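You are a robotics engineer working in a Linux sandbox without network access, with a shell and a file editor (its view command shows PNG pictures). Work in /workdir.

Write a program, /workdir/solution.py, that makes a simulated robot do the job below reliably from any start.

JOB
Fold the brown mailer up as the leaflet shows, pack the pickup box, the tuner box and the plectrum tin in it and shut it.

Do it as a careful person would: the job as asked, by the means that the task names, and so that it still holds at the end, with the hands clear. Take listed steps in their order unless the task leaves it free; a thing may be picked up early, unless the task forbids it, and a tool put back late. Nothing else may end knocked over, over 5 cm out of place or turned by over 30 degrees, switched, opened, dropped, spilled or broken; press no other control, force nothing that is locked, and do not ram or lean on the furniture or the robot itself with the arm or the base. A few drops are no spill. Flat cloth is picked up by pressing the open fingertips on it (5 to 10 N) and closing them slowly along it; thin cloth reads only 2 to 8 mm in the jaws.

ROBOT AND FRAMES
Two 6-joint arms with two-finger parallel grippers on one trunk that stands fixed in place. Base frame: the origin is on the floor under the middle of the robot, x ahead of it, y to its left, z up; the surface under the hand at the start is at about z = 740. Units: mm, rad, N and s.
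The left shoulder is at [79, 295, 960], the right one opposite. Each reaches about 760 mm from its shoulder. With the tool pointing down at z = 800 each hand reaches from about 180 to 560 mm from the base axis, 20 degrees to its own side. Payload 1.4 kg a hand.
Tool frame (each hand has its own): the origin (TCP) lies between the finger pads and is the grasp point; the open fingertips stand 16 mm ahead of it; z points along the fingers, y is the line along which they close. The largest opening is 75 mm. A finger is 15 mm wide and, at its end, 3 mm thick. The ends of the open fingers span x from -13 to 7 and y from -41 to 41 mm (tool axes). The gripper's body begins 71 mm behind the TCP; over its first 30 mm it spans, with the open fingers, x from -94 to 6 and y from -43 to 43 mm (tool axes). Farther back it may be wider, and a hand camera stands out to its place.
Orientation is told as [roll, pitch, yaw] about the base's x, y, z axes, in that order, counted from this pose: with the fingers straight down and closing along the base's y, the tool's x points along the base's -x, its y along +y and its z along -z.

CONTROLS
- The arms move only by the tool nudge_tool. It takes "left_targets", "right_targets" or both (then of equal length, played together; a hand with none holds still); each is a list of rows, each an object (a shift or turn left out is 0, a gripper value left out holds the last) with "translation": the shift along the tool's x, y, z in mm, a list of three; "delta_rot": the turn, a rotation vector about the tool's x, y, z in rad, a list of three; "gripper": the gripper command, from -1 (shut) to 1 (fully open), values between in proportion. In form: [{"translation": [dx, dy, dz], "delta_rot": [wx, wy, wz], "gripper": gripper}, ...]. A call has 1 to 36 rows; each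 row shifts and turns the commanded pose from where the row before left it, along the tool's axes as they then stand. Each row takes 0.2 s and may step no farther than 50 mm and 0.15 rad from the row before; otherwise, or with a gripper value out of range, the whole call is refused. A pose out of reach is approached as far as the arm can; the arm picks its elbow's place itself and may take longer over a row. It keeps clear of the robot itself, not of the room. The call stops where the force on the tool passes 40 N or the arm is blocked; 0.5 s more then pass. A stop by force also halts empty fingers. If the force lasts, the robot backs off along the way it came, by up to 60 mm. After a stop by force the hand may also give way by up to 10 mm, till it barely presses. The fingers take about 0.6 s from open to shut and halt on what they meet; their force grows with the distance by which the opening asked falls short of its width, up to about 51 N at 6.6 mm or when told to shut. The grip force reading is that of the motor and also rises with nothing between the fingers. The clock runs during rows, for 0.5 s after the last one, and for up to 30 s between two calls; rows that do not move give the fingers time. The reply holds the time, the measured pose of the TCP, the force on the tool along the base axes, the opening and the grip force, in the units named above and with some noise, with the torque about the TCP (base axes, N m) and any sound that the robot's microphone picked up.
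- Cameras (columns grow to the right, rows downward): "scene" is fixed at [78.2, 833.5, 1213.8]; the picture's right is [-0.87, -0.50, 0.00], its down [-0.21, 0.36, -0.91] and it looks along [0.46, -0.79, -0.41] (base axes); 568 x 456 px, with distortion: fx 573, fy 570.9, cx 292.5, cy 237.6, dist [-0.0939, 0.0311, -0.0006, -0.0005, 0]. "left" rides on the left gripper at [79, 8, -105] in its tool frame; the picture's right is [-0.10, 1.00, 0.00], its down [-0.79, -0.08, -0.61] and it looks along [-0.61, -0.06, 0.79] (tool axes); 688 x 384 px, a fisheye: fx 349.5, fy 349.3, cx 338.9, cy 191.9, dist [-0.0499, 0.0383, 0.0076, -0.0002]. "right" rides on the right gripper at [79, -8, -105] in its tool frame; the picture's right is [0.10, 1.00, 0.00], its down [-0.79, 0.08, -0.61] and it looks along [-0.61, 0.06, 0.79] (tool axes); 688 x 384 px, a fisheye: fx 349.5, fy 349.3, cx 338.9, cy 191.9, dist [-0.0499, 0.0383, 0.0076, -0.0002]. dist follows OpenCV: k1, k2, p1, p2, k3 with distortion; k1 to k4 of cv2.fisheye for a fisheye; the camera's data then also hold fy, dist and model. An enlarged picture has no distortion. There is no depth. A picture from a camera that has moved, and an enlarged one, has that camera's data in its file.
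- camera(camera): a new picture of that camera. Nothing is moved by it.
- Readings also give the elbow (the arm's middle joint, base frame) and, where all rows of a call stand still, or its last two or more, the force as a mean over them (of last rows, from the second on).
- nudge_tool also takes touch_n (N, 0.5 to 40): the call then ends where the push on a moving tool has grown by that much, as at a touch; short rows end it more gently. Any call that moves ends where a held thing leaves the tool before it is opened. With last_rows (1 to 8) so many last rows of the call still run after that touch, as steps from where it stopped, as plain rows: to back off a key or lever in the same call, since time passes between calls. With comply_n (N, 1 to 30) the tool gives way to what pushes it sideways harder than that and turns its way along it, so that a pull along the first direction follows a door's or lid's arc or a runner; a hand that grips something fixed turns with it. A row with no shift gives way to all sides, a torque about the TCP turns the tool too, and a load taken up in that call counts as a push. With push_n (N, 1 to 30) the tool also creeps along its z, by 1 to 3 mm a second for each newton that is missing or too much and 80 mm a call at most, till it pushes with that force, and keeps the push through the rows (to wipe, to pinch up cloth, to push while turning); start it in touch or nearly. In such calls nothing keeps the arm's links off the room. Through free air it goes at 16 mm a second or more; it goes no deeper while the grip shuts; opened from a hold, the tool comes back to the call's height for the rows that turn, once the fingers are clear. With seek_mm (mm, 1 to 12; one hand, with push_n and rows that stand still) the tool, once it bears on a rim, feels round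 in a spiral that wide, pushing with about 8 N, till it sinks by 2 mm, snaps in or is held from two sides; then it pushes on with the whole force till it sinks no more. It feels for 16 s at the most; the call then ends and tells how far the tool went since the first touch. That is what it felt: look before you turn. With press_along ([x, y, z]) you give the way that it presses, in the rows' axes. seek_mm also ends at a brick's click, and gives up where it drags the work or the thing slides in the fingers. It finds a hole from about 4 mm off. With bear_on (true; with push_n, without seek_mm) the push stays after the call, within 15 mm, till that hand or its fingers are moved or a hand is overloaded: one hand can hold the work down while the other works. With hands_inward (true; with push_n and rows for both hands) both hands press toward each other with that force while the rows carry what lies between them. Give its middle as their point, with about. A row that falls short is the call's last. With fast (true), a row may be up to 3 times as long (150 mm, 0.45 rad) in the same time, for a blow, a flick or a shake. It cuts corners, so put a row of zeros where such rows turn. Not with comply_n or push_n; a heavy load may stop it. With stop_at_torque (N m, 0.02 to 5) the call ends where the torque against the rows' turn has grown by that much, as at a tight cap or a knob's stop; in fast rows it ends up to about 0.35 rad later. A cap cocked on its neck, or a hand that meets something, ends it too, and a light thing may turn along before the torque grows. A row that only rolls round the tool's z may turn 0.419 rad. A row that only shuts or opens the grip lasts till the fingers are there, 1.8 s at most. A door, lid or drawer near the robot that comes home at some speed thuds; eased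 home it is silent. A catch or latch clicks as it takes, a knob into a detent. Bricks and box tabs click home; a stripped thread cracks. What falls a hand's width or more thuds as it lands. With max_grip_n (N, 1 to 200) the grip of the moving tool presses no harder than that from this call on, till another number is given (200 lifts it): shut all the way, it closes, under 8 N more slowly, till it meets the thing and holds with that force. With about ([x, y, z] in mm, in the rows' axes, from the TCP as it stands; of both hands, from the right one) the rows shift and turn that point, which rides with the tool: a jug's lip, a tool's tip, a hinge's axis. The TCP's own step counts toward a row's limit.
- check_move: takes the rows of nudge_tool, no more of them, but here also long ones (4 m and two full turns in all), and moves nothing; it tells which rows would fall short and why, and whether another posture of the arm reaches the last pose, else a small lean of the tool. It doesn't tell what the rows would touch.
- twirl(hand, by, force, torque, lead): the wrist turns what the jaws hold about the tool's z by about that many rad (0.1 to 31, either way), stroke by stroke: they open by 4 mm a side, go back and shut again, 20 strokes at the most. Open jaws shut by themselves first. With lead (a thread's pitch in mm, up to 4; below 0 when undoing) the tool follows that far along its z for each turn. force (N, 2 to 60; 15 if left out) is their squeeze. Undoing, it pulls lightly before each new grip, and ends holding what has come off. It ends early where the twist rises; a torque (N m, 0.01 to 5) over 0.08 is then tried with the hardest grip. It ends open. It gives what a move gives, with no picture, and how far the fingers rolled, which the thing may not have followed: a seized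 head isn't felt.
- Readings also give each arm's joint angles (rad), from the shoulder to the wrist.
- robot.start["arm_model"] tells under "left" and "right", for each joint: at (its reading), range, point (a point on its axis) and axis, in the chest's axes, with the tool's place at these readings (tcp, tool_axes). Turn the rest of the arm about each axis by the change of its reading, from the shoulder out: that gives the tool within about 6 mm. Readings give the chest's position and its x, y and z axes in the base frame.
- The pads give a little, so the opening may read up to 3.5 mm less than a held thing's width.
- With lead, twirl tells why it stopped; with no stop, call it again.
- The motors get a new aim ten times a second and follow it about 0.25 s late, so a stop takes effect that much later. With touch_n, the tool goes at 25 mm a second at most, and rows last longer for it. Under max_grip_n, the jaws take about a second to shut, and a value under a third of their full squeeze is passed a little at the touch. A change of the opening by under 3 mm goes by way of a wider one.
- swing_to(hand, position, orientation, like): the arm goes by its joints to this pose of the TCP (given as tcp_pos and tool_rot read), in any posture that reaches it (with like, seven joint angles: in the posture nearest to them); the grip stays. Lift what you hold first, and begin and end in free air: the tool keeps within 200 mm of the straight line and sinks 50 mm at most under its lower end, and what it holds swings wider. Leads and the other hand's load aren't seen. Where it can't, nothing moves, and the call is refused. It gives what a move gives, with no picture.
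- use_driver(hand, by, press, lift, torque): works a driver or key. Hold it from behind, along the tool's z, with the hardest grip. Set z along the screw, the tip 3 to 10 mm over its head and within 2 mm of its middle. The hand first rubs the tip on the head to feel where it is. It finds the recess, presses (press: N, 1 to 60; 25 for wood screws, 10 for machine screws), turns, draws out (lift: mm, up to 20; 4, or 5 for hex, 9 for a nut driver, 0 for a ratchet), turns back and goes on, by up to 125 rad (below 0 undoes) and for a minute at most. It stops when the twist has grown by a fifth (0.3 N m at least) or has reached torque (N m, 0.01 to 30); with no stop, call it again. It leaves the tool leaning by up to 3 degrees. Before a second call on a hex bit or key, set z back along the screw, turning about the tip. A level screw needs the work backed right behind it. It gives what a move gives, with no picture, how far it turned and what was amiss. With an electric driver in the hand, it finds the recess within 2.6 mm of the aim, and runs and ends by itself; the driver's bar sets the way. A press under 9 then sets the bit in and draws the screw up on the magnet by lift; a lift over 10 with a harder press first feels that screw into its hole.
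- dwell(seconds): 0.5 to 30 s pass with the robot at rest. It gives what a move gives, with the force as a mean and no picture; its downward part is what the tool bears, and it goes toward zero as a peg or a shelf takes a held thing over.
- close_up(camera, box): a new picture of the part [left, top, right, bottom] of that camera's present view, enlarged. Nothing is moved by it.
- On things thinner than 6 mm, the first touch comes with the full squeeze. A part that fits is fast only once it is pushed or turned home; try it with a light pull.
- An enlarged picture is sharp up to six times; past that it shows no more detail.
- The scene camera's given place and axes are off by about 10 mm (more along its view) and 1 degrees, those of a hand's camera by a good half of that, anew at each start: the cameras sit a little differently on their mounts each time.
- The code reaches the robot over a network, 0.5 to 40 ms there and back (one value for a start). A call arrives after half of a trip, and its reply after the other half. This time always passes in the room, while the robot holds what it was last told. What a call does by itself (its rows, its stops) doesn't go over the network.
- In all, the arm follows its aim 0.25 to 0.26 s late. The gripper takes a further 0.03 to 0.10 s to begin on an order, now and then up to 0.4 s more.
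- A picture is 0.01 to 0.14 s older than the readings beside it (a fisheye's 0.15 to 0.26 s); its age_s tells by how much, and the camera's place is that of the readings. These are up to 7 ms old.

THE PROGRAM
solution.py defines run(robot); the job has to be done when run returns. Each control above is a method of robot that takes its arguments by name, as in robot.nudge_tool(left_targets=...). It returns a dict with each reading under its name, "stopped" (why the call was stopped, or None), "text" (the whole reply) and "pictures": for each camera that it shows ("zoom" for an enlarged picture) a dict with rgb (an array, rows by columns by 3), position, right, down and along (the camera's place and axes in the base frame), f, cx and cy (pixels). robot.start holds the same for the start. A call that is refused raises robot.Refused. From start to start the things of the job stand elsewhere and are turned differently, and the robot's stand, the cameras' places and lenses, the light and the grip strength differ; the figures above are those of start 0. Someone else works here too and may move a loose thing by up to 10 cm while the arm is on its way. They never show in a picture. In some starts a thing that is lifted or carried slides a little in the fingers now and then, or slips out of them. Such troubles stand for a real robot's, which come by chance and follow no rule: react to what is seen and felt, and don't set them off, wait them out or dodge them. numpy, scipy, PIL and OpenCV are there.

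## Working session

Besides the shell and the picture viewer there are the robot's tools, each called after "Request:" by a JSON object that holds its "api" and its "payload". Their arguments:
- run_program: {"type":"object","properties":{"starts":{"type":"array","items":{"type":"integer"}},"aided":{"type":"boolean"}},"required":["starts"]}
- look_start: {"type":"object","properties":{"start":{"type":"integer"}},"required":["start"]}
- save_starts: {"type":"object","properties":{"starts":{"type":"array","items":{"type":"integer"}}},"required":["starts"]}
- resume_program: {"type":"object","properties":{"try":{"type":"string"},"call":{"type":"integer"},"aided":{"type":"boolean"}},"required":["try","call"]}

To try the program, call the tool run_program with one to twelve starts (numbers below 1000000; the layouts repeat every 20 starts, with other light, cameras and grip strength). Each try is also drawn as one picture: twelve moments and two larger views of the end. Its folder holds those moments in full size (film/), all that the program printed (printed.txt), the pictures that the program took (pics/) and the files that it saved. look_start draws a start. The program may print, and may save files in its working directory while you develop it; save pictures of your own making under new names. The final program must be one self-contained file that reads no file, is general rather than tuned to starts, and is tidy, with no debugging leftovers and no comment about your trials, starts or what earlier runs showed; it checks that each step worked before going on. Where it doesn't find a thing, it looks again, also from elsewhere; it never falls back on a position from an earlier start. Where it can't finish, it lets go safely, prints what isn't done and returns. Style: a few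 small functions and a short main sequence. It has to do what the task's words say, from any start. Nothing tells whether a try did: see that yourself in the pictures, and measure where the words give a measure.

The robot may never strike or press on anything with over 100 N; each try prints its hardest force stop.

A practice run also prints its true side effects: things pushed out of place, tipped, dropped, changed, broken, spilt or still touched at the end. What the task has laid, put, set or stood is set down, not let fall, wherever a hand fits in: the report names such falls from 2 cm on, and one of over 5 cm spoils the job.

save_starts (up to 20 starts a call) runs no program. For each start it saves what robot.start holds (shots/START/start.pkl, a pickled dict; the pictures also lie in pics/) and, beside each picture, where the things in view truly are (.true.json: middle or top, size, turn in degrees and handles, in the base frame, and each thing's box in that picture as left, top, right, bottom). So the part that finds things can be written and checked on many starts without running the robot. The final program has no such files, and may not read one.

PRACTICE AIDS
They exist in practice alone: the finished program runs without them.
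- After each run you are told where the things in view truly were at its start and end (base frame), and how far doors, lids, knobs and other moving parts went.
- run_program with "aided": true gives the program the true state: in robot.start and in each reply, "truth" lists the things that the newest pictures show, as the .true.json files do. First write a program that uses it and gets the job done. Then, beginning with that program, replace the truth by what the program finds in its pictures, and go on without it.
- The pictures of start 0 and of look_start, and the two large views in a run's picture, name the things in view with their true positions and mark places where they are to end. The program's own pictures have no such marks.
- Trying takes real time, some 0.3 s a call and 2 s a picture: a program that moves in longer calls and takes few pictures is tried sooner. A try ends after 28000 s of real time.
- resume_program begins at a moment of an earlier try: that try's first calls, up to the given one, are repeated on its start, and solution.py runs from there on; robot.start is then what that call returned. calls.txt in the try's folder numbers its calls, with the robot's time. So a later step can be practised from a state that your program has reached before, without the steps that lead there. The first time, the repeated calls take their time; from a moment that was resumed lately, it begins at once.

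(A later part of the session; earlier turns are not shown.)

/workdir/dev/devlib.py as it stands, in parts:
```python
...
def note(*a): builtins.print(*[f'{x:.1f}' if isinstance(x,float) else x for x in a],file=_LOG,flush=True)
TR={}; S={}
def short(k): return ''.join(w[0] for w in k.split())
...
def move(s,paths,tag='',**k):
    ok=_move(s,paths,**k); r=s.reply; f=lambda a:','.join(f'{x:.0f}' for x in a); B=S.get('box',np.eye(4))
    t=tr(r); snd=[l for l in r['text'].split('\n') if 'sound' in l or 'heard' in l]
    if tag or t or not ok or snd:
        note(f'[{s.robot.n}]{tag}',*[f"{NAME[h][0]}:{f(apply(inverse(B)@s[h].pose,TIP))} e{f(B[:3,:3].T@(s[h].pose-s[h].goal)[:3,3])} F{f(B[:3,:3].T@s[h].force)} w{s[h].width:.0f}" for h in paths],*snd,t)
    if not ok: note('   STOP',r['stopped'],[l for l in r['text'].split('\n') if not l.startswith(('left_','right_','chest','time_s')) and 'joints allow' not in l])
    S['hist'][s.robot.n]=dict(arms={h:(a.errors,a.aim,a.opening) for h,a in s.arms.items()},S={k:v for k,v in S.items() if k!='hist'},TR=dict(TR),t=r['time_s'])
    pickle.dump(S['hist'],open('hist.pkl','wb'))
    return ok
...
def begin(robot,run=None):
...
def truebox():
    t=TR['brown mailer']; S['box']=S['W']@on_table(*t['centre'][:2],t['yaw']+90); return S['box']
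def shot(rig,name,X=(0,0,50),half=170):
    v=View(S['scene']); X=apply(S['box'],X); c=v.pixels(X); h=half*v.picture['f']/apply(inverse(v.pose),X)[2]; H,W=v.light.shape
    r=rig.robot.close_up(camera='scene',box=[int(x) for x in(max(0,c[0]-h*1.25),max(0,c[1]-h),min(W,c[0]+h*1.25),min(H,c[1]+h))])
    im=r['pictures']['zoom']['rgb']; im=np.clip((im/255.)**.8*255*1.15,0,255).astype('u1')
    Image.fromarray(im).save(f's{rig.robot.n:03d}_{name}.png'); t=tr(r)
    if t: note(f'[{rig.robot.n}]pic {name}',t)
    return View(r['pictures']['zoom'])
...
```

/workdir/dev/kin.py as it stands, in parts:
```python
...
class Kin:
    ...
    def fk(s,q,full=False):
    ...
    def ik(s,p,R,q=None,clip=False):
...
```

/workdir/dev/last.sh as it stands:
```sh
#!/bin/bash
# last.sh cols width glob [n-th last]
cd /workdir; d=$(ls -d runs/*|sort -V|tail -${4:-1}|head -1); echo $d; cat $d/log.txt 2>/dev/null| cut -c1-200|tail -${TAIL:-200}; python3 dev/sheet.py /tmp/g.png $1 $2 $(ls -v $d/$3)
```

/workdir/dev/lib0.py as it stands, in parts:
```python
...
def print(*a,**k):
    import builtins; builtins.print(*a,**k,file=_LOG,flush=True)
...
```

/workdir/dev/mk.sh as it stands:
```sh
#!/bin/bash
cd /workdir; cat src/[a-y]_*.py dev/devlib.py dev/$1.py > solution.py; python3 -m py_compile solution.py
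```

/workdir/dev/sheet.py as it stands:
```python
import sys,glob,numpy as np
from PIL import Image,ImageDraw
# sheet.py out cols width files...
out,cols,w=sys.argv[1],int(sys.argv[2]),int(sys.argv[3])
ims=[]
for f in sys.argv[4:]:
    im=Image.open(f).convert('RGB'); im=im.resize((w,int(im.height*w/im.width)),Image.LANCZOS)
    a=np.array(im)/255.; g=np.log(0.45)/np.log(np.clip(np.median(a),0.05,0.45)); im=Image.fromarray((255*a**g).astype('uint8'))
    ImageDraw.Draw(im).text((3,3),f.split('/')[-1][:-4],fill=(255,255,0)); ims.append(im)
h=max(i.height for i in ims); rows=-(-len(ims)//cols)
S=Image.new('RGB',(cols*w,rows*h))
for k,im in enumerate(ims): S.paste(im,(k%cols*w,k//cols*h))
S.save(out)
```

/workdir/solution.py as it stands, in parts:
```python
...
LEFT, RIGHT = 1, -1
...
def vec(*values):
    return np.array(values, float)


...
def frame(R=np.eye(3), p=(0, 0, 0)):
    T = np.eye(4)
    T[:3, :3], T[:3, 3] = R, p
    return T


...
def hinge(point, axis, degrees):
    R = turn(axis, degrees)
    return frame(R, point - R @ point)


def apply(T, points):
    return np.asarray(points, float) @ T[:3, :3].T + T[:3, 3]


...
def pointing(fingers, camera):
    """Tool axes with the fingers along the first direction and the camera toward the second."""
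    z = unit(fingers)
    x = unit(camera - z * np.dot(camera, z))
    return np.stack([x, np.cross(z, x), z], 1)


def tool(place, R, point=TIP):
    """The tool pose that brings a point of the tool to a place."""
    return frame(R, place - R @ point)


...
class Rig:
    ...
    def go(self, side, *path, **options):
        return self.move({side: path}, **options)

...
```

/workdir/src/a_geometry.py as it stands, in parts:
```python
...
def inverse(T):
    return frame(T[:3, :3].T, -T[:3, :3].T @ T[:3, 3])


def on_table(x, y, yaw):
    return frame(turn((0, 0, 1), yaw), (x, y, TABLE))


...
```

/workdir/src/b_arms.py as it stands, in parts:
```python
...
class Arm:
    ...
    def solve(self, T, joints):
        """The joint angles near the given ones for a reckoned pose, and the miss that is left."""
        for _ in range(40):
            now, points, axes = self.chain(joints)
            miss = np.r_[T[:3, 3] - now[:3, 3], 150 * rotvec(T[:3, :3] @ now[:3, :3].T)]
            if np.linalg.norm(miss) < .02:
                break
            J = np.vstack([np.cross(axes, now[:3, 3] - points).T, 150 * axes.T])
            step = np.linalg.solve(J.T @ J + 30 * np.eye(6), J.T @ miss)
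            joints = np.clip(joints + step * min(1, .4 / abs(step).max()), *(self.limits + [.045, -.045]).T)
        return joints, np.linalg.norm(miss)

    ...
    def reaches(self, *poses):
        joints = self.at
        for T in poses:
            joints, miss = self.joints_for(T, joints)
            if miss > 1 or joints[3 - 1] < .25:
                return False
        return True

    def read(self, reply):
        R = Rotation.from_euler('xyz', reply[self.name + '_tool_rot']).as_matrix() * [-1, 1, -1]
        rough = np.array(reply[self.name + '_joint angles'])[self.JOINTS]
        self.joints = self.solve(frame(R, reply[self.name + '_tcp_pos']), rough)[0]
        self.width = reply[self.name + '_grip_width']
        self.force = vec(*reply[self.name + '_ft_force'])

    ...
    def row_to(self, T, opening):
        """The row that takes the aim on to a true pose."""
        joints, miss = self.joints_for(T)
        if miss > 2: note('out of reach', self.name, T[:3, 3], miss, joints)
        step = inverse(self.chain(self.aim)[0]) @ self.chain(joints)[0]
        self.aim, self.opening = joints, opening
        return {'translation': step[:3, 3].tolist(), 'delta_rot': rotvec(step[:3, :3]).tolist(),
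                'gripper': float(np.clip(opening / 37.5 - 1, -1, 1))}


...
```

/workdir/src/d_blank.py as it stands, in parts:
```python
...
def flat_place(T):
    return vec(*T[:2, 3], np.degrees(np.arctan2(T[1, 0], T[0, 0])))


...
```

View /tmp/g.png

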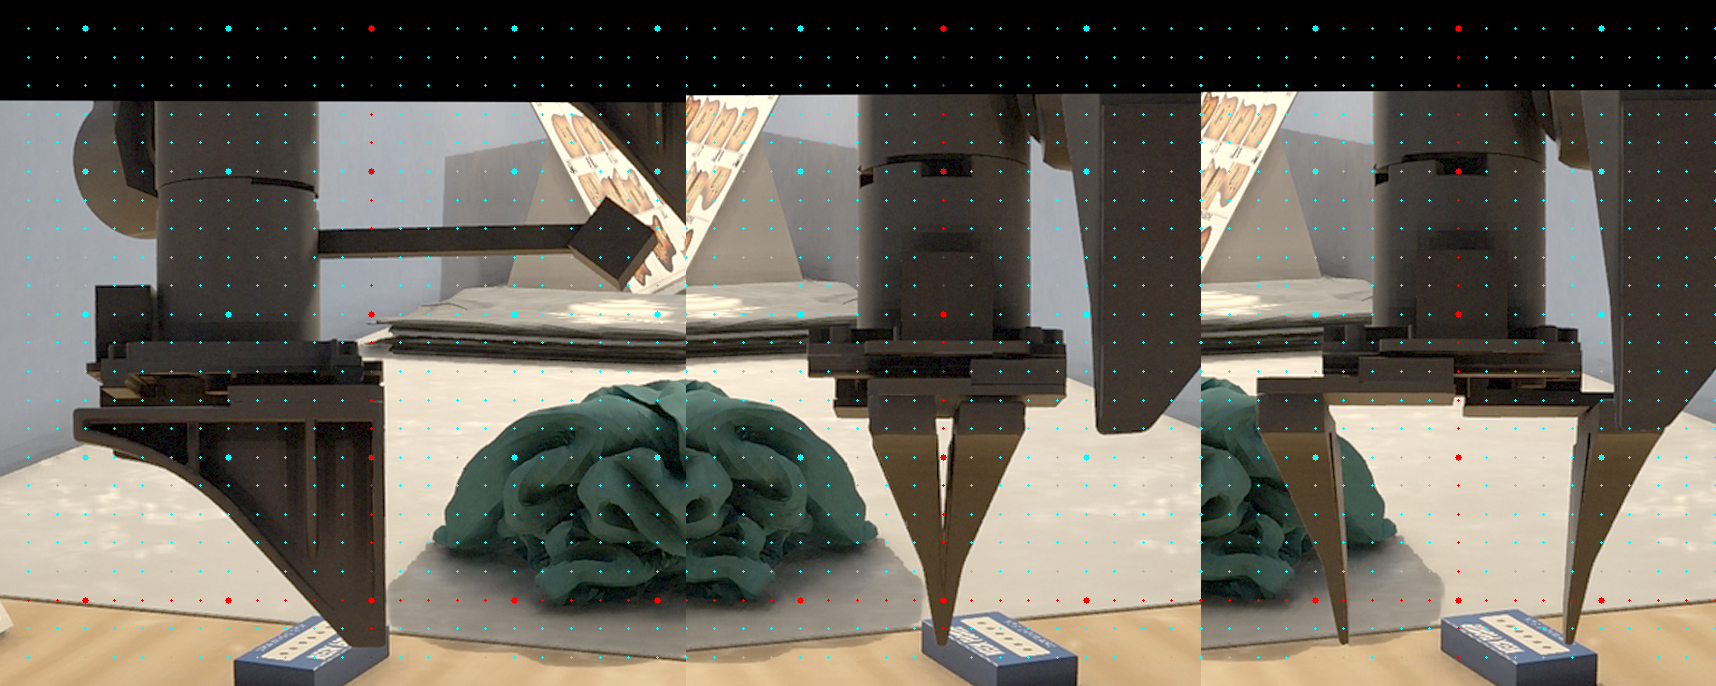

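```bash
cd /workdir
cat > src/e_fold.py <<'E'
# ---------------------------------------------------------------- folding

CARD = 3.0
PRESS = 26


def leaning(side, inward=0, ahead=0, camera=(-1, 0, 0)):
    """Tool axes (box axes) for a hand on one side, its fingers slanting inward and toward the lid."""
    return pointing(vec(np.tan(np.radians(ahead)), -side * np.tan(np.radians(inward)), -1), vec(*camera) * (1, side, 1))


def lowest_tip(R, opening):
    """The corner of the fingertips that is nearest to the table."""
    corners = vec(*[(x, y * (opening / 2 + 2), 16) for x in (-7, 3) for y in (-1, 1)])
    heights = corners @ R[2]
    return corners[heights < heights.min() + .5].mean(0)


def arc(pivot, axis, start, angles):
    """Where a point gets to as it turns about a hinge."""
    return [apply(hinge(vec(*pivot), axis, angle), start) for angle in angles]


def hold_down(rig, side, box, place, R, opening):
    """Press the fingertips on the card, so that the other hand can work on it."""
    tip = lowest_tip(R, opening)
    above, near, pressed = (box @ tool(vec(*place, w), R, tip) for w in (110, 12, CARD - PRESS))
    rig.go(side, (above, opening), near)
    rig.go(side, pressed, step=12, tag='hold')


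def let_up(rig, side, height=110):
    goal, pose = rig[side].goal, rig[side].pose
    rig.go(side, frame(p=(0, 0, pose[2, 3] - goal[2, 3] + 8)) @ goal, step=12)
    rig.go(side, frame(p=(0, 0, height)) @ rig[side].goal)


def pry(rig, side, box, edge, outward, path, R, opening=25, bite=10):
    """Lift a flat panel by the friction of one fingertip, pushed against its edge."""
    tip, outward = lowest_tip(R, opening), vec(*outward, 0)

    def at(place):
        return box @ tool(place, R, tip)

    start = vec(*edge, 0) + 9 * outward
    rig.go(side, (at(start + (0, 0, 100)), opening), at(start + (0, 0, 10)), tag='above')
    rig.go(side, at(start + (0, 0, -4)), at(vec(*edge, -3) - bite * outward), step=5, tag='bite')
    rig.go(side, *map(at, path), step=10, tag='pried')


E
cat > dev/e6.py <<'E'
def run(robot):
    rig=begin(robot,'014_start4'); B=S['box']; s=RIGHT
    hold_down(rig,-s,B,(0,-s*45),leaning(-s,20,0,(0,1,0)),70)
    R=leaning(s,30,10)
    pry(rig,s,B,(240,s*72),(0,s),arc((51.5,0,1.5),(0,-1,0),(240,s*62,0),(4,10,18,26)),R)
    shot(rig,'pried',(120,0,60),200)
    rig.go(s,frame(p=(0,s*30,0))@rig[s].goal,step=10,tag='released')
    shot(rig,'rel',(120,0,60),200)
    R=leaning(s,45,10)
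    rig.go(s,(B@tool(vec(240,s*95,60),R),0),B@tool(vec(240,s*90,8),R),tag='beside')
    rig.go(s,B@tool(vec(240,s*55,8),R),step=10,tag='under')
    shot(rig,'under',(120,0,60),200)
    for a in ((15,30,45),(60,75),(90,100)):
        rig.go(s,*[B@tool(p,R) for p in arc((51.5,0,1.5),(0,-1,0),(240,s*52,-4),a)],step=20,tag=f'arc{a}')
        shot(rig,'arc',(60,0,100),200)
    rig.go(s,*[B@tool(p,R) for p in arc((51.5,0,1.5),(0,-1,0),(240,s*52,-4),(85,70,55,40,25))],step=20,tag=f'back')
    shot(rig,'back',(60,0,100),200)
E
dev/mk.sh e6
```

```text
(no output)
```

Request:
{"api": "resume_program", "payload": {"try": "014_start4", "call": 36, "aided": true}}

```text
start 4: the program ran to its end; ended at 101 s after 19 calls; force stops 0; side effects: parts mailer is still touched; picture: runs/015_start4/film.png
truly, at the start (base frame, mm): brown mailer middle [350.0, 23.0, 741.0], turned -88.0 degrees; pickup box middle [485.0, 279.0, 749.0], turned 94.0 degrees; brown mailer inside top [354.0, 23.0, 743.0], turned -88.0 degrees; tuner box middle [460.0, -209.0, 748.0], turned -97.0 degrees; plectrum tin middle [578.0, -170.0, 748.0], turned 2.0 degrees; brown mailer right inner wall middle [355.0, -173.0, 741.0], turned to -0.0 degrees (shut 90.0, open 0.0); brown mailer right wall top middle [354.0, -137.0, 741.0], turned to -0.0 degrees (shut 90.0, open 0.0); brown mailer right outer wall middle [353.0, -99.0, 741.0], turned to -0.0 degrees (shut 90.0, open 0.0); red plug middle [383.0, -325.0, 747.0], turned -90.0 degrees; brown mailer right front ear middle [269.0, -87.0, 741.0], turned to -0.0 degrees (shut 90.0, open 0.0); brown mailer right back ear middle [437.0, -82.0, 741.0], turned to 0.0 degrees (shut 90.0, open 0.0); brown mailer left front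 ear middle [263.0, 128.0, 741.0], turned to -0.0 degrees (shut 90.0, open 0.0); red patch lead middle [284.0, -355.0, 743.0]; brown mailer front wall middle [265.0, 21.0, 741.0], turned to 0.0 degrees (shut 90.0, open 0.0); red plug middle [383.0, -385.0, 747.0], turned -90.0 degrees; brown mailer left outer wall middle [346.0, 146.0, 741.0], turned to -0.0 degrees (shut 90.0, open 0.0)
truly, at the end (base frame, mm): brown mailer middle [350.0, 23.0, 741.0], turned -88.0 degrees; pickup box middle [485.0, 279.0, 749.0], turned 94.0 degrees; brown mailer inside top [354.0, 23.0, 743.0], turned -88.0 degrees; tuner box middle [460.0, -209.0, 748.0], turned -97.0 degrees; plectrum tin middle [578.0, -170.0, 748.0], turned 2.0 degrees; brown mailer left outer wall middle [346.0, 145.0, 741.0], turned to 0.0 degrees (shut 90.0, open 0.0); brown mailer back wall middle [436.0, 25.0, 742.0], turned to 0.1 degrees (shut 90.0, open 0.0); brown mailer front wall middle [265.0, 20.0, 742.0], turned to 0.0 degrees (shut 90.0, open 0.0); brown mailer left back ear middle [431.0, 133.0, 742.0], turned to 0.0 degrees (shut 90.0, open 0.0); brown mailer right lid wing middle [522.0, -74.0, 742.0], turned to -0.0 degrees (shut 90.0, open 0.0); brown mailer left front ear middle [263.0, 128.0, 742.0], turned to 0.0 degrees (shut 90.0, open 0.0); brown mailer tuck flap middle [600.0, 30.0, 742.0], turned to 0.1 degrees (shut 90.0, open 0.0); brown mailer lid middle [520.0, 28.0, 742.0], turned to -0.2 degrees (shut 90.0, open 0.0); brown mailer left wall top middle [345.0, 182.0, 742.0], turned to -0.0 degrees (shut 90.0, open 0.0); brown mailer left inner wall middle [344.0, 219.0, 742.0], turned to -0.0 degrees (shut 90.0, open 0.0); brown mailer right back ear middle [438.0, -82.0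, 742.0], turned to -0.0 degrees (shut 90.0, open 0.0)
truly, parts that move: brown mailer right inner wall turns from 90 (shut) to 0 (open) degrees: -0 at the start, -0 to -0 on the way, -0 at the end; brown mailer right wall top turns from 90 (shut) to 0 (open) degrees: -0 at the start, -0 to -0 on the way, -0 at the end; brown mailer right outer wall turns from 90 (shut) to 0 (open) degrees: -0 at the start, -0 to -0 on the way, 0 at the end; brown mailer right front ear turns from 90 (shut) to 0 (open) degrees: -0 at the start, -0 to -0 on the way, -0 at the end; brown mailer right back ear turns from 90 (shut) to 0 (open) degrees: 0 at the start, 0 to 0 on the way, -0 at the end; brown mailer left front ear turns from 90 (shut) to 0 (open) degrees: -0 at the start, -0 to -0 on the way, 0 at the end; brown mailer front wall turns from 90 (shut) to 0 (open) degrees: 0 at the start, 0 to 0 on the way, 0 at the end; brown mailer left outer wall turns from 90 (shut) to 0 (open) degrees: -0 at the start, -0 to -0 on the way, 0 at the end
```

```bash
cd /workdir; dev/last.sh 4 480 's[0-9]*.png'
```

```text
runs/015_start4
resumed 36
[38]hold l:1,43,5 e1,0,27 F-3,6,20 w72 
out of reach right [590.5 -43.  861.3] 21.6 [0.3 1.2 0.5 1.1 1.2 0.4]
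out of reach right [583.4 -45.2 799.6] 2.9 [0.3 1.4 0.3 1.  1.2 0.4]
out of reach right [590.5 -43.  771.3] 9.5 [0.3 1.4 0.5 0.9 1.2 0.4]
[39]above r:216,-95,123 e0,0,0 F-3,-2,1 w29 
   STOP None ["right hand out of reach, approached as far as the arm can: row 10 (row 10: the arm can't take that pose from this posture; short by 6.0 mm and 0.0 rad)"]
out of reach right [583.4 -50.2 789.5] 2.6 [0.3 1.4 0.3 1.  1.2 0.3]
out of reach right [584.4 -49.2 784.9] 3.5 [0.3 1.4 0.3 1.  1.2 0.3]
out of reach right [585.4 -48.1 780.3] 4.4 [0.3 1.4 0.4 1.  1.2 0.3]
out of reach right [586.4 -47.1 775.7] 5.4 [0.3 1.4 0.4 1.  1.2 0.3]
out of reach right [587.5 -46.1 771.1] 6.2 [0.3 1.4 0.4 0.9 1.2 0.3]
out of reach right [588.5 -45.  766.5] 7.0 [0.3 1.4 0.5 0.9 1.2 0.4]
out of reach right [589.5 -44.  761.9] 7.9 [0.3 1.4 0.5 0.9 1.2 0.4]
out of reach right [590.5 -43.  757.3] 8.8 [0.3 1.4 0.5 0.8 1.2 0.4]
out of reach right [586.7 -32.6 757.8] 5.9 [0.3 1.5 0.4 0.9 1.2 0.4]
out of reach right [588.3 -28.3 758.1] 9.5 [0.3 1.4 0.5 0.8 1.2 0.4]
out of reach right [589.9 -24.  758.3] 13.1 [0.4 1.4 0.5 0.8 1.2 0.4]
[40]bite r:228,-58,9 e-0,-4,4 F6,-0,3 w25 
out of reach right [584.7 -25.7 768.9] 7.1 [0.4 1.4 0.5 0.9 1.2 0.4]
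out of reach right [589.6 -24.  774.5] 14.3 [0.4 1.4 0.5 0.9 1.2 0.4]
out of reach right [583.2 -25.8 787.2] 7.4 [0.4 1.4 0.5 0.9 1.2 0.4]
out of reach right [587.3 -24.1 794.1] 13.8 [0.4 1.4 0.5 0.9 1.2 0.4]
out of reach right [578.5 -25.9 810.6] 5.6 [0.4 1.4 0.4 1.  1.2 0.4]
out of reach right [581.2 -24.2 819.7] 11.6 [0.4 1.3 0.5 1.  1.2 0.4]
out of reach right [571.5 -24.5 844.1] 6.0 [0.4 1.3 0.4 1.1 1.2 0.4]
[41]pried r:212,-53,79 e-6,-1,-10 F2,0,-0 w25 
[43]released r:214,-80,87 e-4,2,-2 F-3,-1,-0 w25 
[45]beside r:234,-91,12 e-6,-1,4 F-7,-1,2 w0 
[46]under r:232,-55,7 e-7,-0,-1 F-3,1,2 w0 
[48]arc(15, 30, 45) r:185,-52,127 e-4,0,-4 F4,1,0 w0 
[50]arc(60, 75) r:101,-51,179 e-5,1,-3 F4,1,0 w0 
[52]arc(90, 100) r:20,-51,186 e-4,1,-2 F4,1,0 w0 
[54]back r:220,-49,73 e-5,3,-3 F-8,-2,0 w0 
```

View /tmp/g.png

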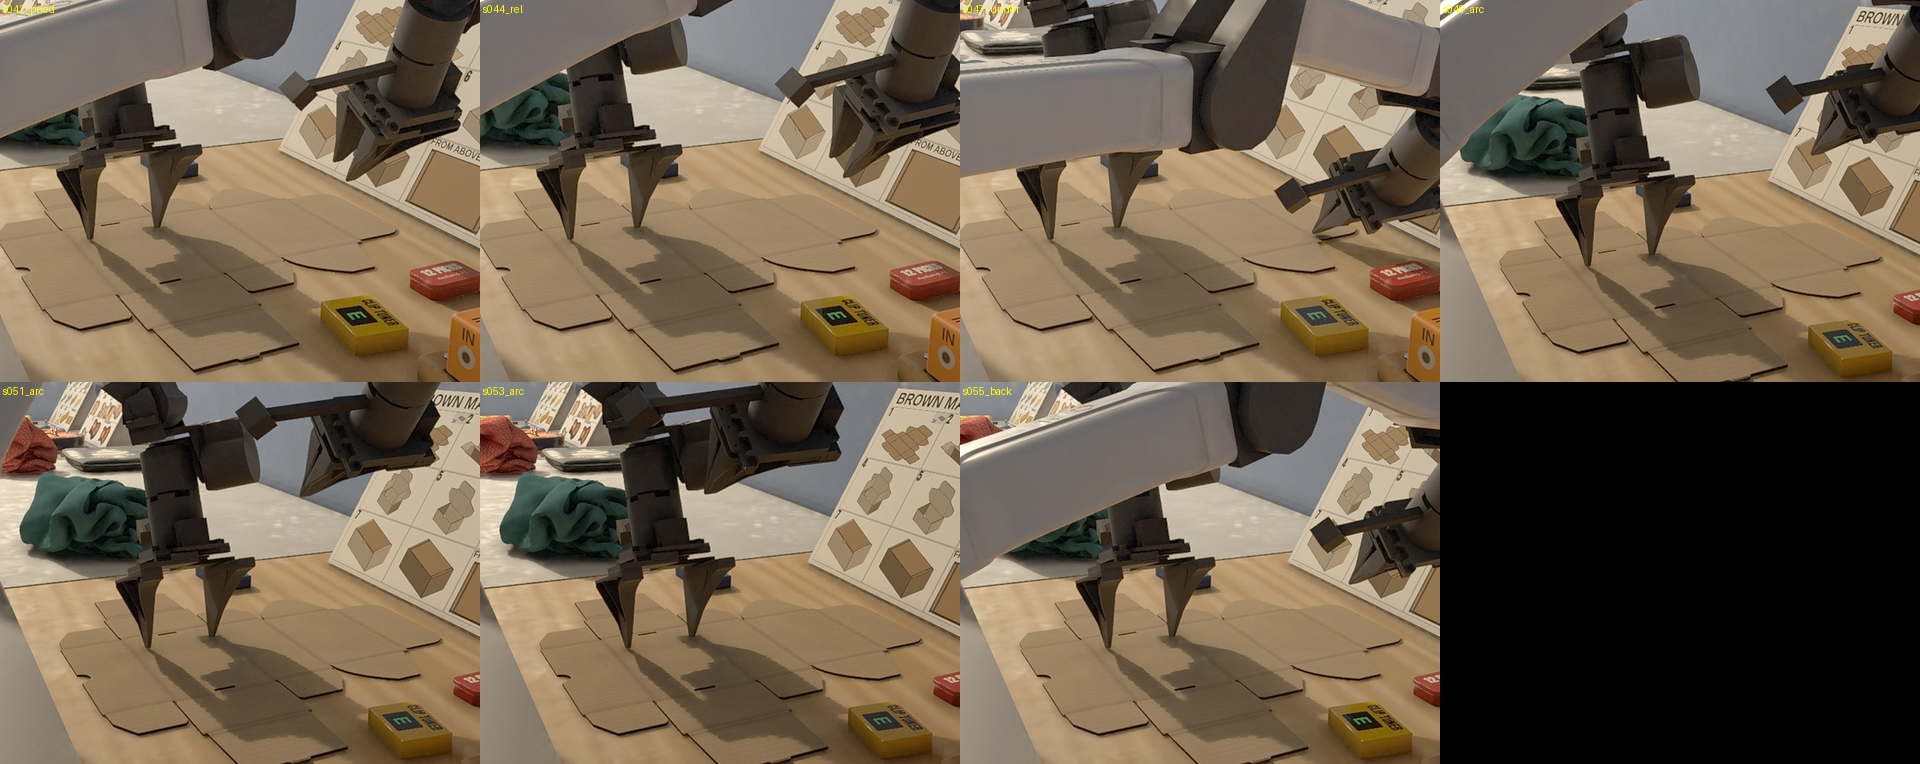

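```bash
cd /workdir; python3 - <<'E'
s=open('src/b_arms.py').read()
s=s.replace("J.T @ J + 30 * np.eye(6)","J.T @ J + (4 + np.linalg.norm(miss) * 5) * np.eye(6)").replace("joints[3 - 1] < .25","joints[2] < .55")
s=s.replace("if miss > 2: note('out of reach', self.name, T[:3, 3], miss, joints)","if miss > 2 or joints[2] < .5: far(self.name, T[:3, 3], miss, joints)")
open('src/b_arms.py','w').write(s)
s=open('dev/devlib.py').read()
s=s.replace("TR={}; S={}","TR={}; S={}; FAR=[]\ndef far(*a): FAR.append(a)").replace("    if not ok: note(","    if FAR: note('   FAR',len(FAR),*max(FAR,key=lambda a:a[2])); FAR.clear()\n    if not ok: note(")
open('dev/devlib.py','w').write(s)
E
cat >> src/e_fold.py <<'E'
def drag(rig, side, box, target):
    """Slide the box that a hand holds down to another place."""
    lighter = frame(p=(0, 0, 10))
    rig.go(side, lighter @ rig[side].goal)
    before = rig[side].pose
    move = target @ inverse(box)
    rig.go(side, move @ rig[side].goal, step=12, tag='drag')
    rig.go(side, inverse(lighter) @ rig[side].goal, step=12)
    return on_table(*flat_place(rig[side].pose @ inverse(before) @ box))


E
cat > dev/e6.py <<'E'
def run(robot):
    rig=begin(robot,'014_start4'); B=S['box']; s=RIGHT
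    hold_down(rig,-s,B,(-20,-s*45),leaning(-s,25,0,(0,1,0)),45)
    B=S['box']=drag(rig,-s,B,B@frame(p=(-55,0,0))); note(flat_place(B),flat_place(truebox())); B=S['box']
    R=leaning(s,0,-6,(0,-1,0))
    pry(rig,s,B,(208,s*86),(1,0),arc((51.5,0,1.5),(0,-1,0),(199,s*86,0),(4,10,18,26)),R,70)
    shot(rig,'pried',(120,0,60),200)
    tip=lowest_tip(R,70); R2=leaning(s,0,8,(0,-1,0))
    for a in ((30,45),(60,75),(90,100)):
        rig.go(s,*[B@tool(p,R2,tip) for p in arc((51.5,0,1.5),(0,-1,0),(195,s*86,-8),a)],step=20,tag=f'arc{a}')
        shot(rig,'arc',(60,0,100),200)
    rig.go(s,*[B@tool(p,R2,tip) for p in arc((51.5,0,1.5),(0,-1,0),(195,s*86,-8),(85,70,55,40))],step=20,tag=f'back')
    shot(rig,'back',(60,0,100),200)
E
dev/mk.sh e6
```

```text
(no output)
```

Request:
{"api": "resume_program", "payload": {"try": "014_start4", "call": 36, "aided": true}}

```text
start 4: the program crashed; ended at 73 s after 6 calls; force stops 0; side effects: parts mailer is still touched; picture: runs/016_start4/film.png
truly, at the start (base frame, mm): brown mailer middle [350.0, 23.0, 741.0], turned -88.0 degrees; pickup box middle [485.0, 279.0, 749.0], turned 94.0 degrees; brown mailer inside top [354.0, 23.0, 743.0], turned -88.0 degrees; tuner box middle [460.0, -209.0, 748.0], turned -97.0 degrees; plectrum tin middle [578.0, -170.0, 748.0], turned 2.0 degrees; brown mailer right inner wall middle [355.0, -173.0, 741.0], turned to -0.0 degrees (shut 90.0, open 0.0); brown mailer right wall top middle [354.0, -137.0, 741.0], turned to -0.0 degrees (shut 90.0, open 0.0); brown mailer right outer wall middle [353.0, -99.0, 741.0], turned to -0.0 degrees (shut 90.0, open 0.0); red plug middle [383.0, -325.0, 747.0], turned -90.0 degrees; brown mailer right front ear middle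 [269.0, -87.0, 741.0], turned to -0.0 degrees (shut 90.0, open 0.0); brown mailer right back ear middle [437.0, -82.0, 741.0], turned to 0.0 degrees (shut 90.0, open 0.0); brown mailer left front ear middle [263.0, 128.0, 741.0], turned to -0.0 degrees (shut 90.0, open 0.0); red patch lead middle [284.0, -355.0, 743.0]; brown mailer front wall middle [265.0, 21.0, 741.0], turned to 0.0 degrees (shut 90.0, open 0.0); red plug middle [383.0, -385.0, 747.0], turned -90.0 degrees; brown mailer left outer wall middle [346.0, 146.0, 741.0], turned to -0.0 degrees (shut 90.0, open 0.0)
truly, at the end (base frame, mm): brown mailer middle [344.0, 14.0, 741.0], turned -87.0 degrees; pickup box middle [485.0, 279.0, 749.0], turned 94.0 degrees; brown mailer inside top [348.0, 14.0, 743.0], turned -87.0 degrees; tuner box middle [460.0, -209.0, 748.0], turned -97.0 degrees; plectrum tin middle [578.0, -170.0, 748.0], turned 2.0 degrees; brown mailer left outer wall middle [338.0, 137.0, 742.0], turned to 0.0 degrees (shut 90.0, open 0.0); brown mailer front wall middle [259.0, 10.0, 742.0], turned to 0.1 degrees (shut 90.0, open 0.0); brown mailer left front ear middle [255.0, 118.0, 742.0], turned to 0.0 degrees (shut 90.0, open 0.0); brown mailer left wall top middle [337.0, 174.0, 742.0], turned to -0.0 degrees (shut 90.0, open 0.0); brown mailer back wall middle [429.0, 18.0, 742.0], turned to -0.0 degrees (shut 90.0, open 0.0); brown mailer left back ear middle [423.0, 125.0, 742.0], turned to 0.0 degrees (shut 90.0, open 0.0); brown mailer left inner wall middle [335.0, 210.0, 742.0], turned to -0.0 degrees (shut 90.0, open 0.0); brown mailer right front ear middle [264.0, -97.0, 742.0], turned to 0.0 degrees (shut 90.0, open 0.0); brown mailer right outer wall middle [349.0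, -108.0, 742.0], turned to 0.1 degrees (shut 90.0, open 0.0); brown mailer right back ear middle [432.0, -90.0, 742.0], turned to 0.2 degrees (shut 90.0, open 0.0); brown mailer lid middle [513.0, 22.0, 742.0], turned to 0.0 degrees (shut 90.0, open 0.0)
truly, parts that move: brown mailer right inner wall turns from 90 (shut) to 0 (open) degrees: -0 at the start, -0 to -0 on the way, -0 at the end; brown mailer right wall top turns from 90 (shut) to 0 (open) degrees: -0 at the start, -0 to -0 on the way, -0 at the end; brown mailer right outer wall turns from 90 (shut) to 0 (open) degrees: -0 at the start, -0 to 0.1 on the way, 0.1 at the end; brown mailer right front ear turns from 90 (shut) to 0 (open) degrees: -0 at the start, -0 to -0 on the way, 0 at the end; brown mailer right back ear turns from 90 (shut) to 0 (open) degrees: 0 at the start, 0 to 0.2 on the way, 0.2 at the end; brown mailer left front ear turns from 90 (shut) to 0 (open) degrees: -0 at the start, -0 to -0 on the way, 0 at the end; brown mailer front wall turns from 90 (shut) to 0 (open) degrees: 0 at the start, 0 to 0.1 on the way, 0.1 at the end; brown mailer left outer wall turns from 90 (shut) to 0 (open) degrees: -0 at the start, -0 to -0 on the way, 0 at the end
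Traceback (most recent call last):
  File "solution.py", line 575, in run
    pry(rig,s,B,(208,s*86),(1,0),arc((51.5,0,1.5),(0,-1,0),(199,s*86,0),(4,10,18,26)),R,70)
    ~~~^^^^^^^^^^^^^^^^^^^^^^^^^^^^^^^^^^^^^^^^^^^^^^^^^^^^^^^^^^^^^^^^^^^^^^^^^^^^^^^^^^^^
  File "solution.py", line 493, in pry
    rig.go(side, (at(start + (0, 0, 100)), opening), at(start + (0, 0, 10)), tag='above')
    ~~~~~~^^^^^^^^^^^^^^^^^^^^^^^^^^^^^^^^^^^^^^^^^^^^^^^^^^^^^^^^^^^^^^^^^^^^^^^^^^^^^^^
  File "solution.py", line 238, in go
    return self.move({side: path}, **options)
           ~~~~~~~~~^^^^^^^^^^^^^^^^^^^^^^^^^
  File "solution.py", line 535, in move
    ok=_move(s,paths,**k); r=s.reply; f=lambda a:','.join(f'{x:.0f}' for x in a); B=S.get('box',np.eye(4))
  File "solution.py", line 223, in move
    self.take(self.robot.nudge_tool(**targets, **options))
              ~~~~~~~~~~~~~~~~~~~~~^^^^^^^^^^^^^^^^^^^^^^
  File "solution.py", line 531, in f
    r=s.last=getattr(s._r,k)(**kw); s.n+=1; return r
             ~~~~~~~~~~~~~~~^^^^^^
Refused: row 12 steps farther than a row can; nothing moved
```

```bash
cd /workdir; dev/last.sh 3 480 's[0-9]*.png'
```

```text
runs/016_start4
resumed 36
[38]hold l:-19,43,5 e1,0,27 F-4,7,23 w45 
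[40]drag l:-32,32,10 e40,-10,21 F4,2,8 w44 bm@344,14,742,3,0
[41] l:-33,32,9 e40,-10,30 F-0,8,24 w44 bm@344,14,741,3,0
[336.8  15.8   3.2] [341.7  17.5   2.7]ls: cannot access 'runs/016_start4/s[0-9]*.png': No such file or directory
Traceback (most recent call last):
  File "/workdir/dev/sheet.py", line 10, in <module>
    h=max(i.height for i in ims); rows=-(-len(ims)//cols)
ValueError: max() iterable argument is empty
```

View /tmp/g.png

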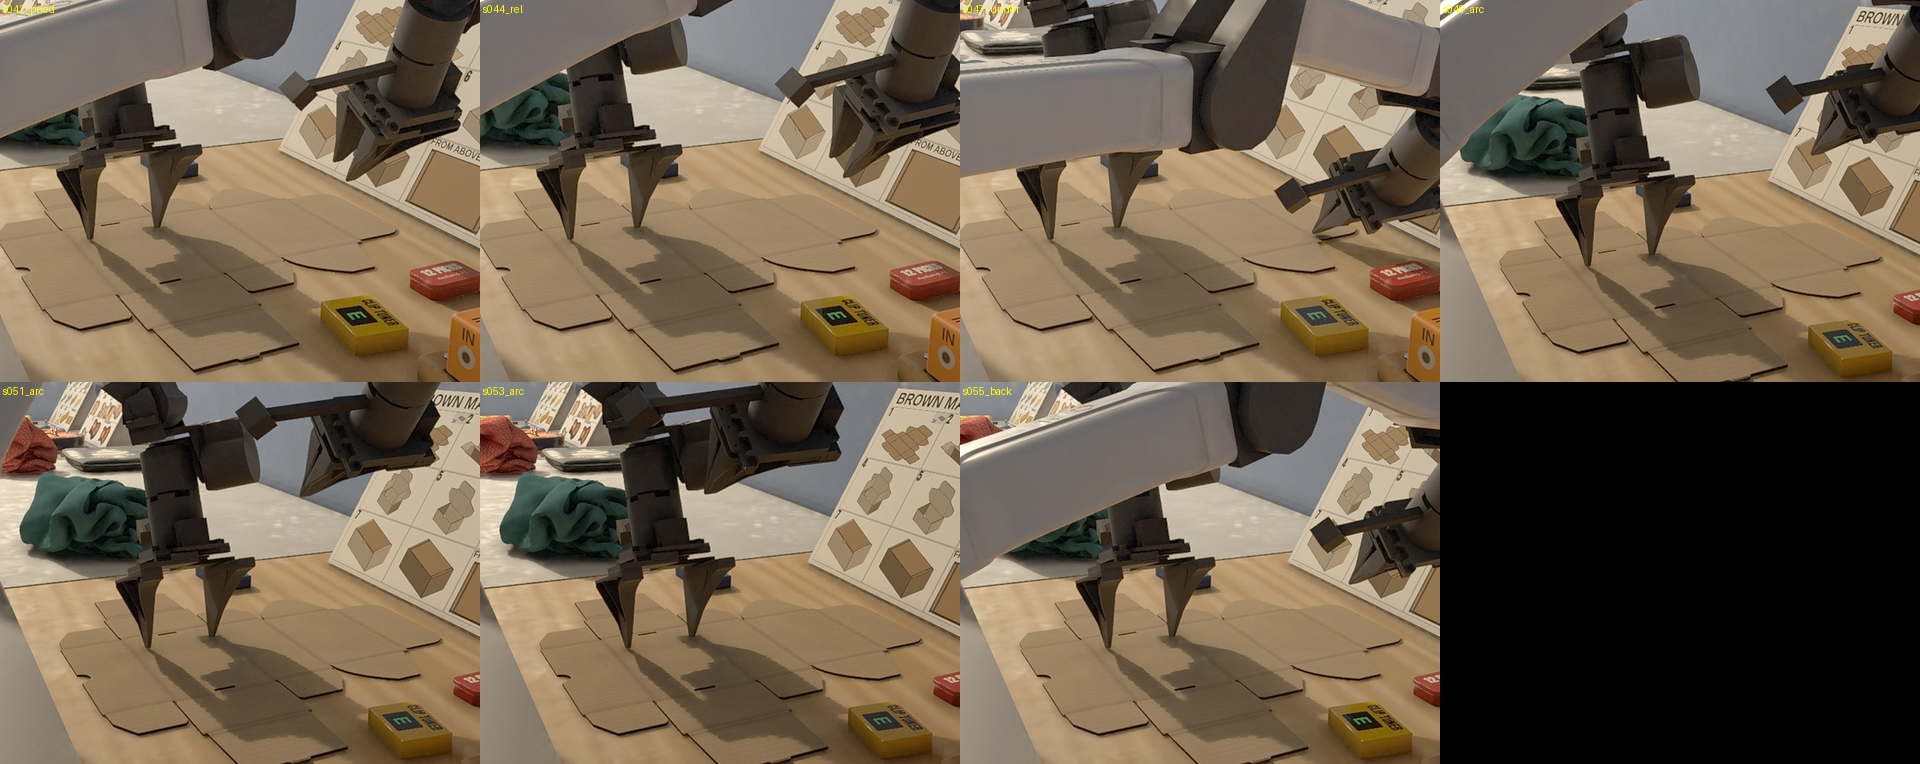

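```bash
cd /workdir; cat > /tmp/k.py <<'E'
import sys,pickle,glob; sys.path.insert(0,'/workdir/dev')
from kin import *
np.set_printoptions(precision=2,suppress=True,linewidth=160)
st=pickle.load(open('shots/4/start.pkl','rb')); X=[];Y=[]
for f in glob.glob('runs/0*_start4/log.pkl'):
    for l in pickle.load(open(f,'rb')):
        if l[0]!='move' or l[1]['stopped'] or 'out of reach' in l[1]['text']: continue
        r=l[1]
        for h in('left','right'):
            K=Kin(st['arm_model'][h]); q=np.array(r[h+'_joint angles'])[J]; qc,e,_=K.ik(*l[2][h],q)
            p,R,P,A,_=K.fk(q,True); tau=np.cross(A,p-P)@r[h+'_ft_force']/1000+A@r[h+'_wrist_torque']
            if e<.3 and abs(q-qc).max()<.3: X.append(q-qc); Y.append(tau)
X,Y=np.array(X),np.array(Y); print(len(X))
for j in range(6):
    k=np.polyfit(X[:,j],Y[:,j],1); print(j,k,'range',X[:,j].std(),'res',(Y[:,j]-np.polyval(k,X[:,j])).std())
E
python3 /tmp/k.py
```

```text
298
0 [67.87  0.02] range 0.008556027310829491 res 0.2665643275860141
1 [61.53 -0.11] range 0.023392167748568046 res 1.051896498538269
2 [30.31 -0.11] range 0.013851826950187418 res 0.4964870158418036
3 [8.79 0.03] range 0.033903120948135815 res 0.27239490395499666
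4 [ 9.06 -0.01] range 0.03360221261041255 res 0.22016214037953194
5 [6.34 0.  ] range 0.010282744735813632 res 0.0612798213833548
```

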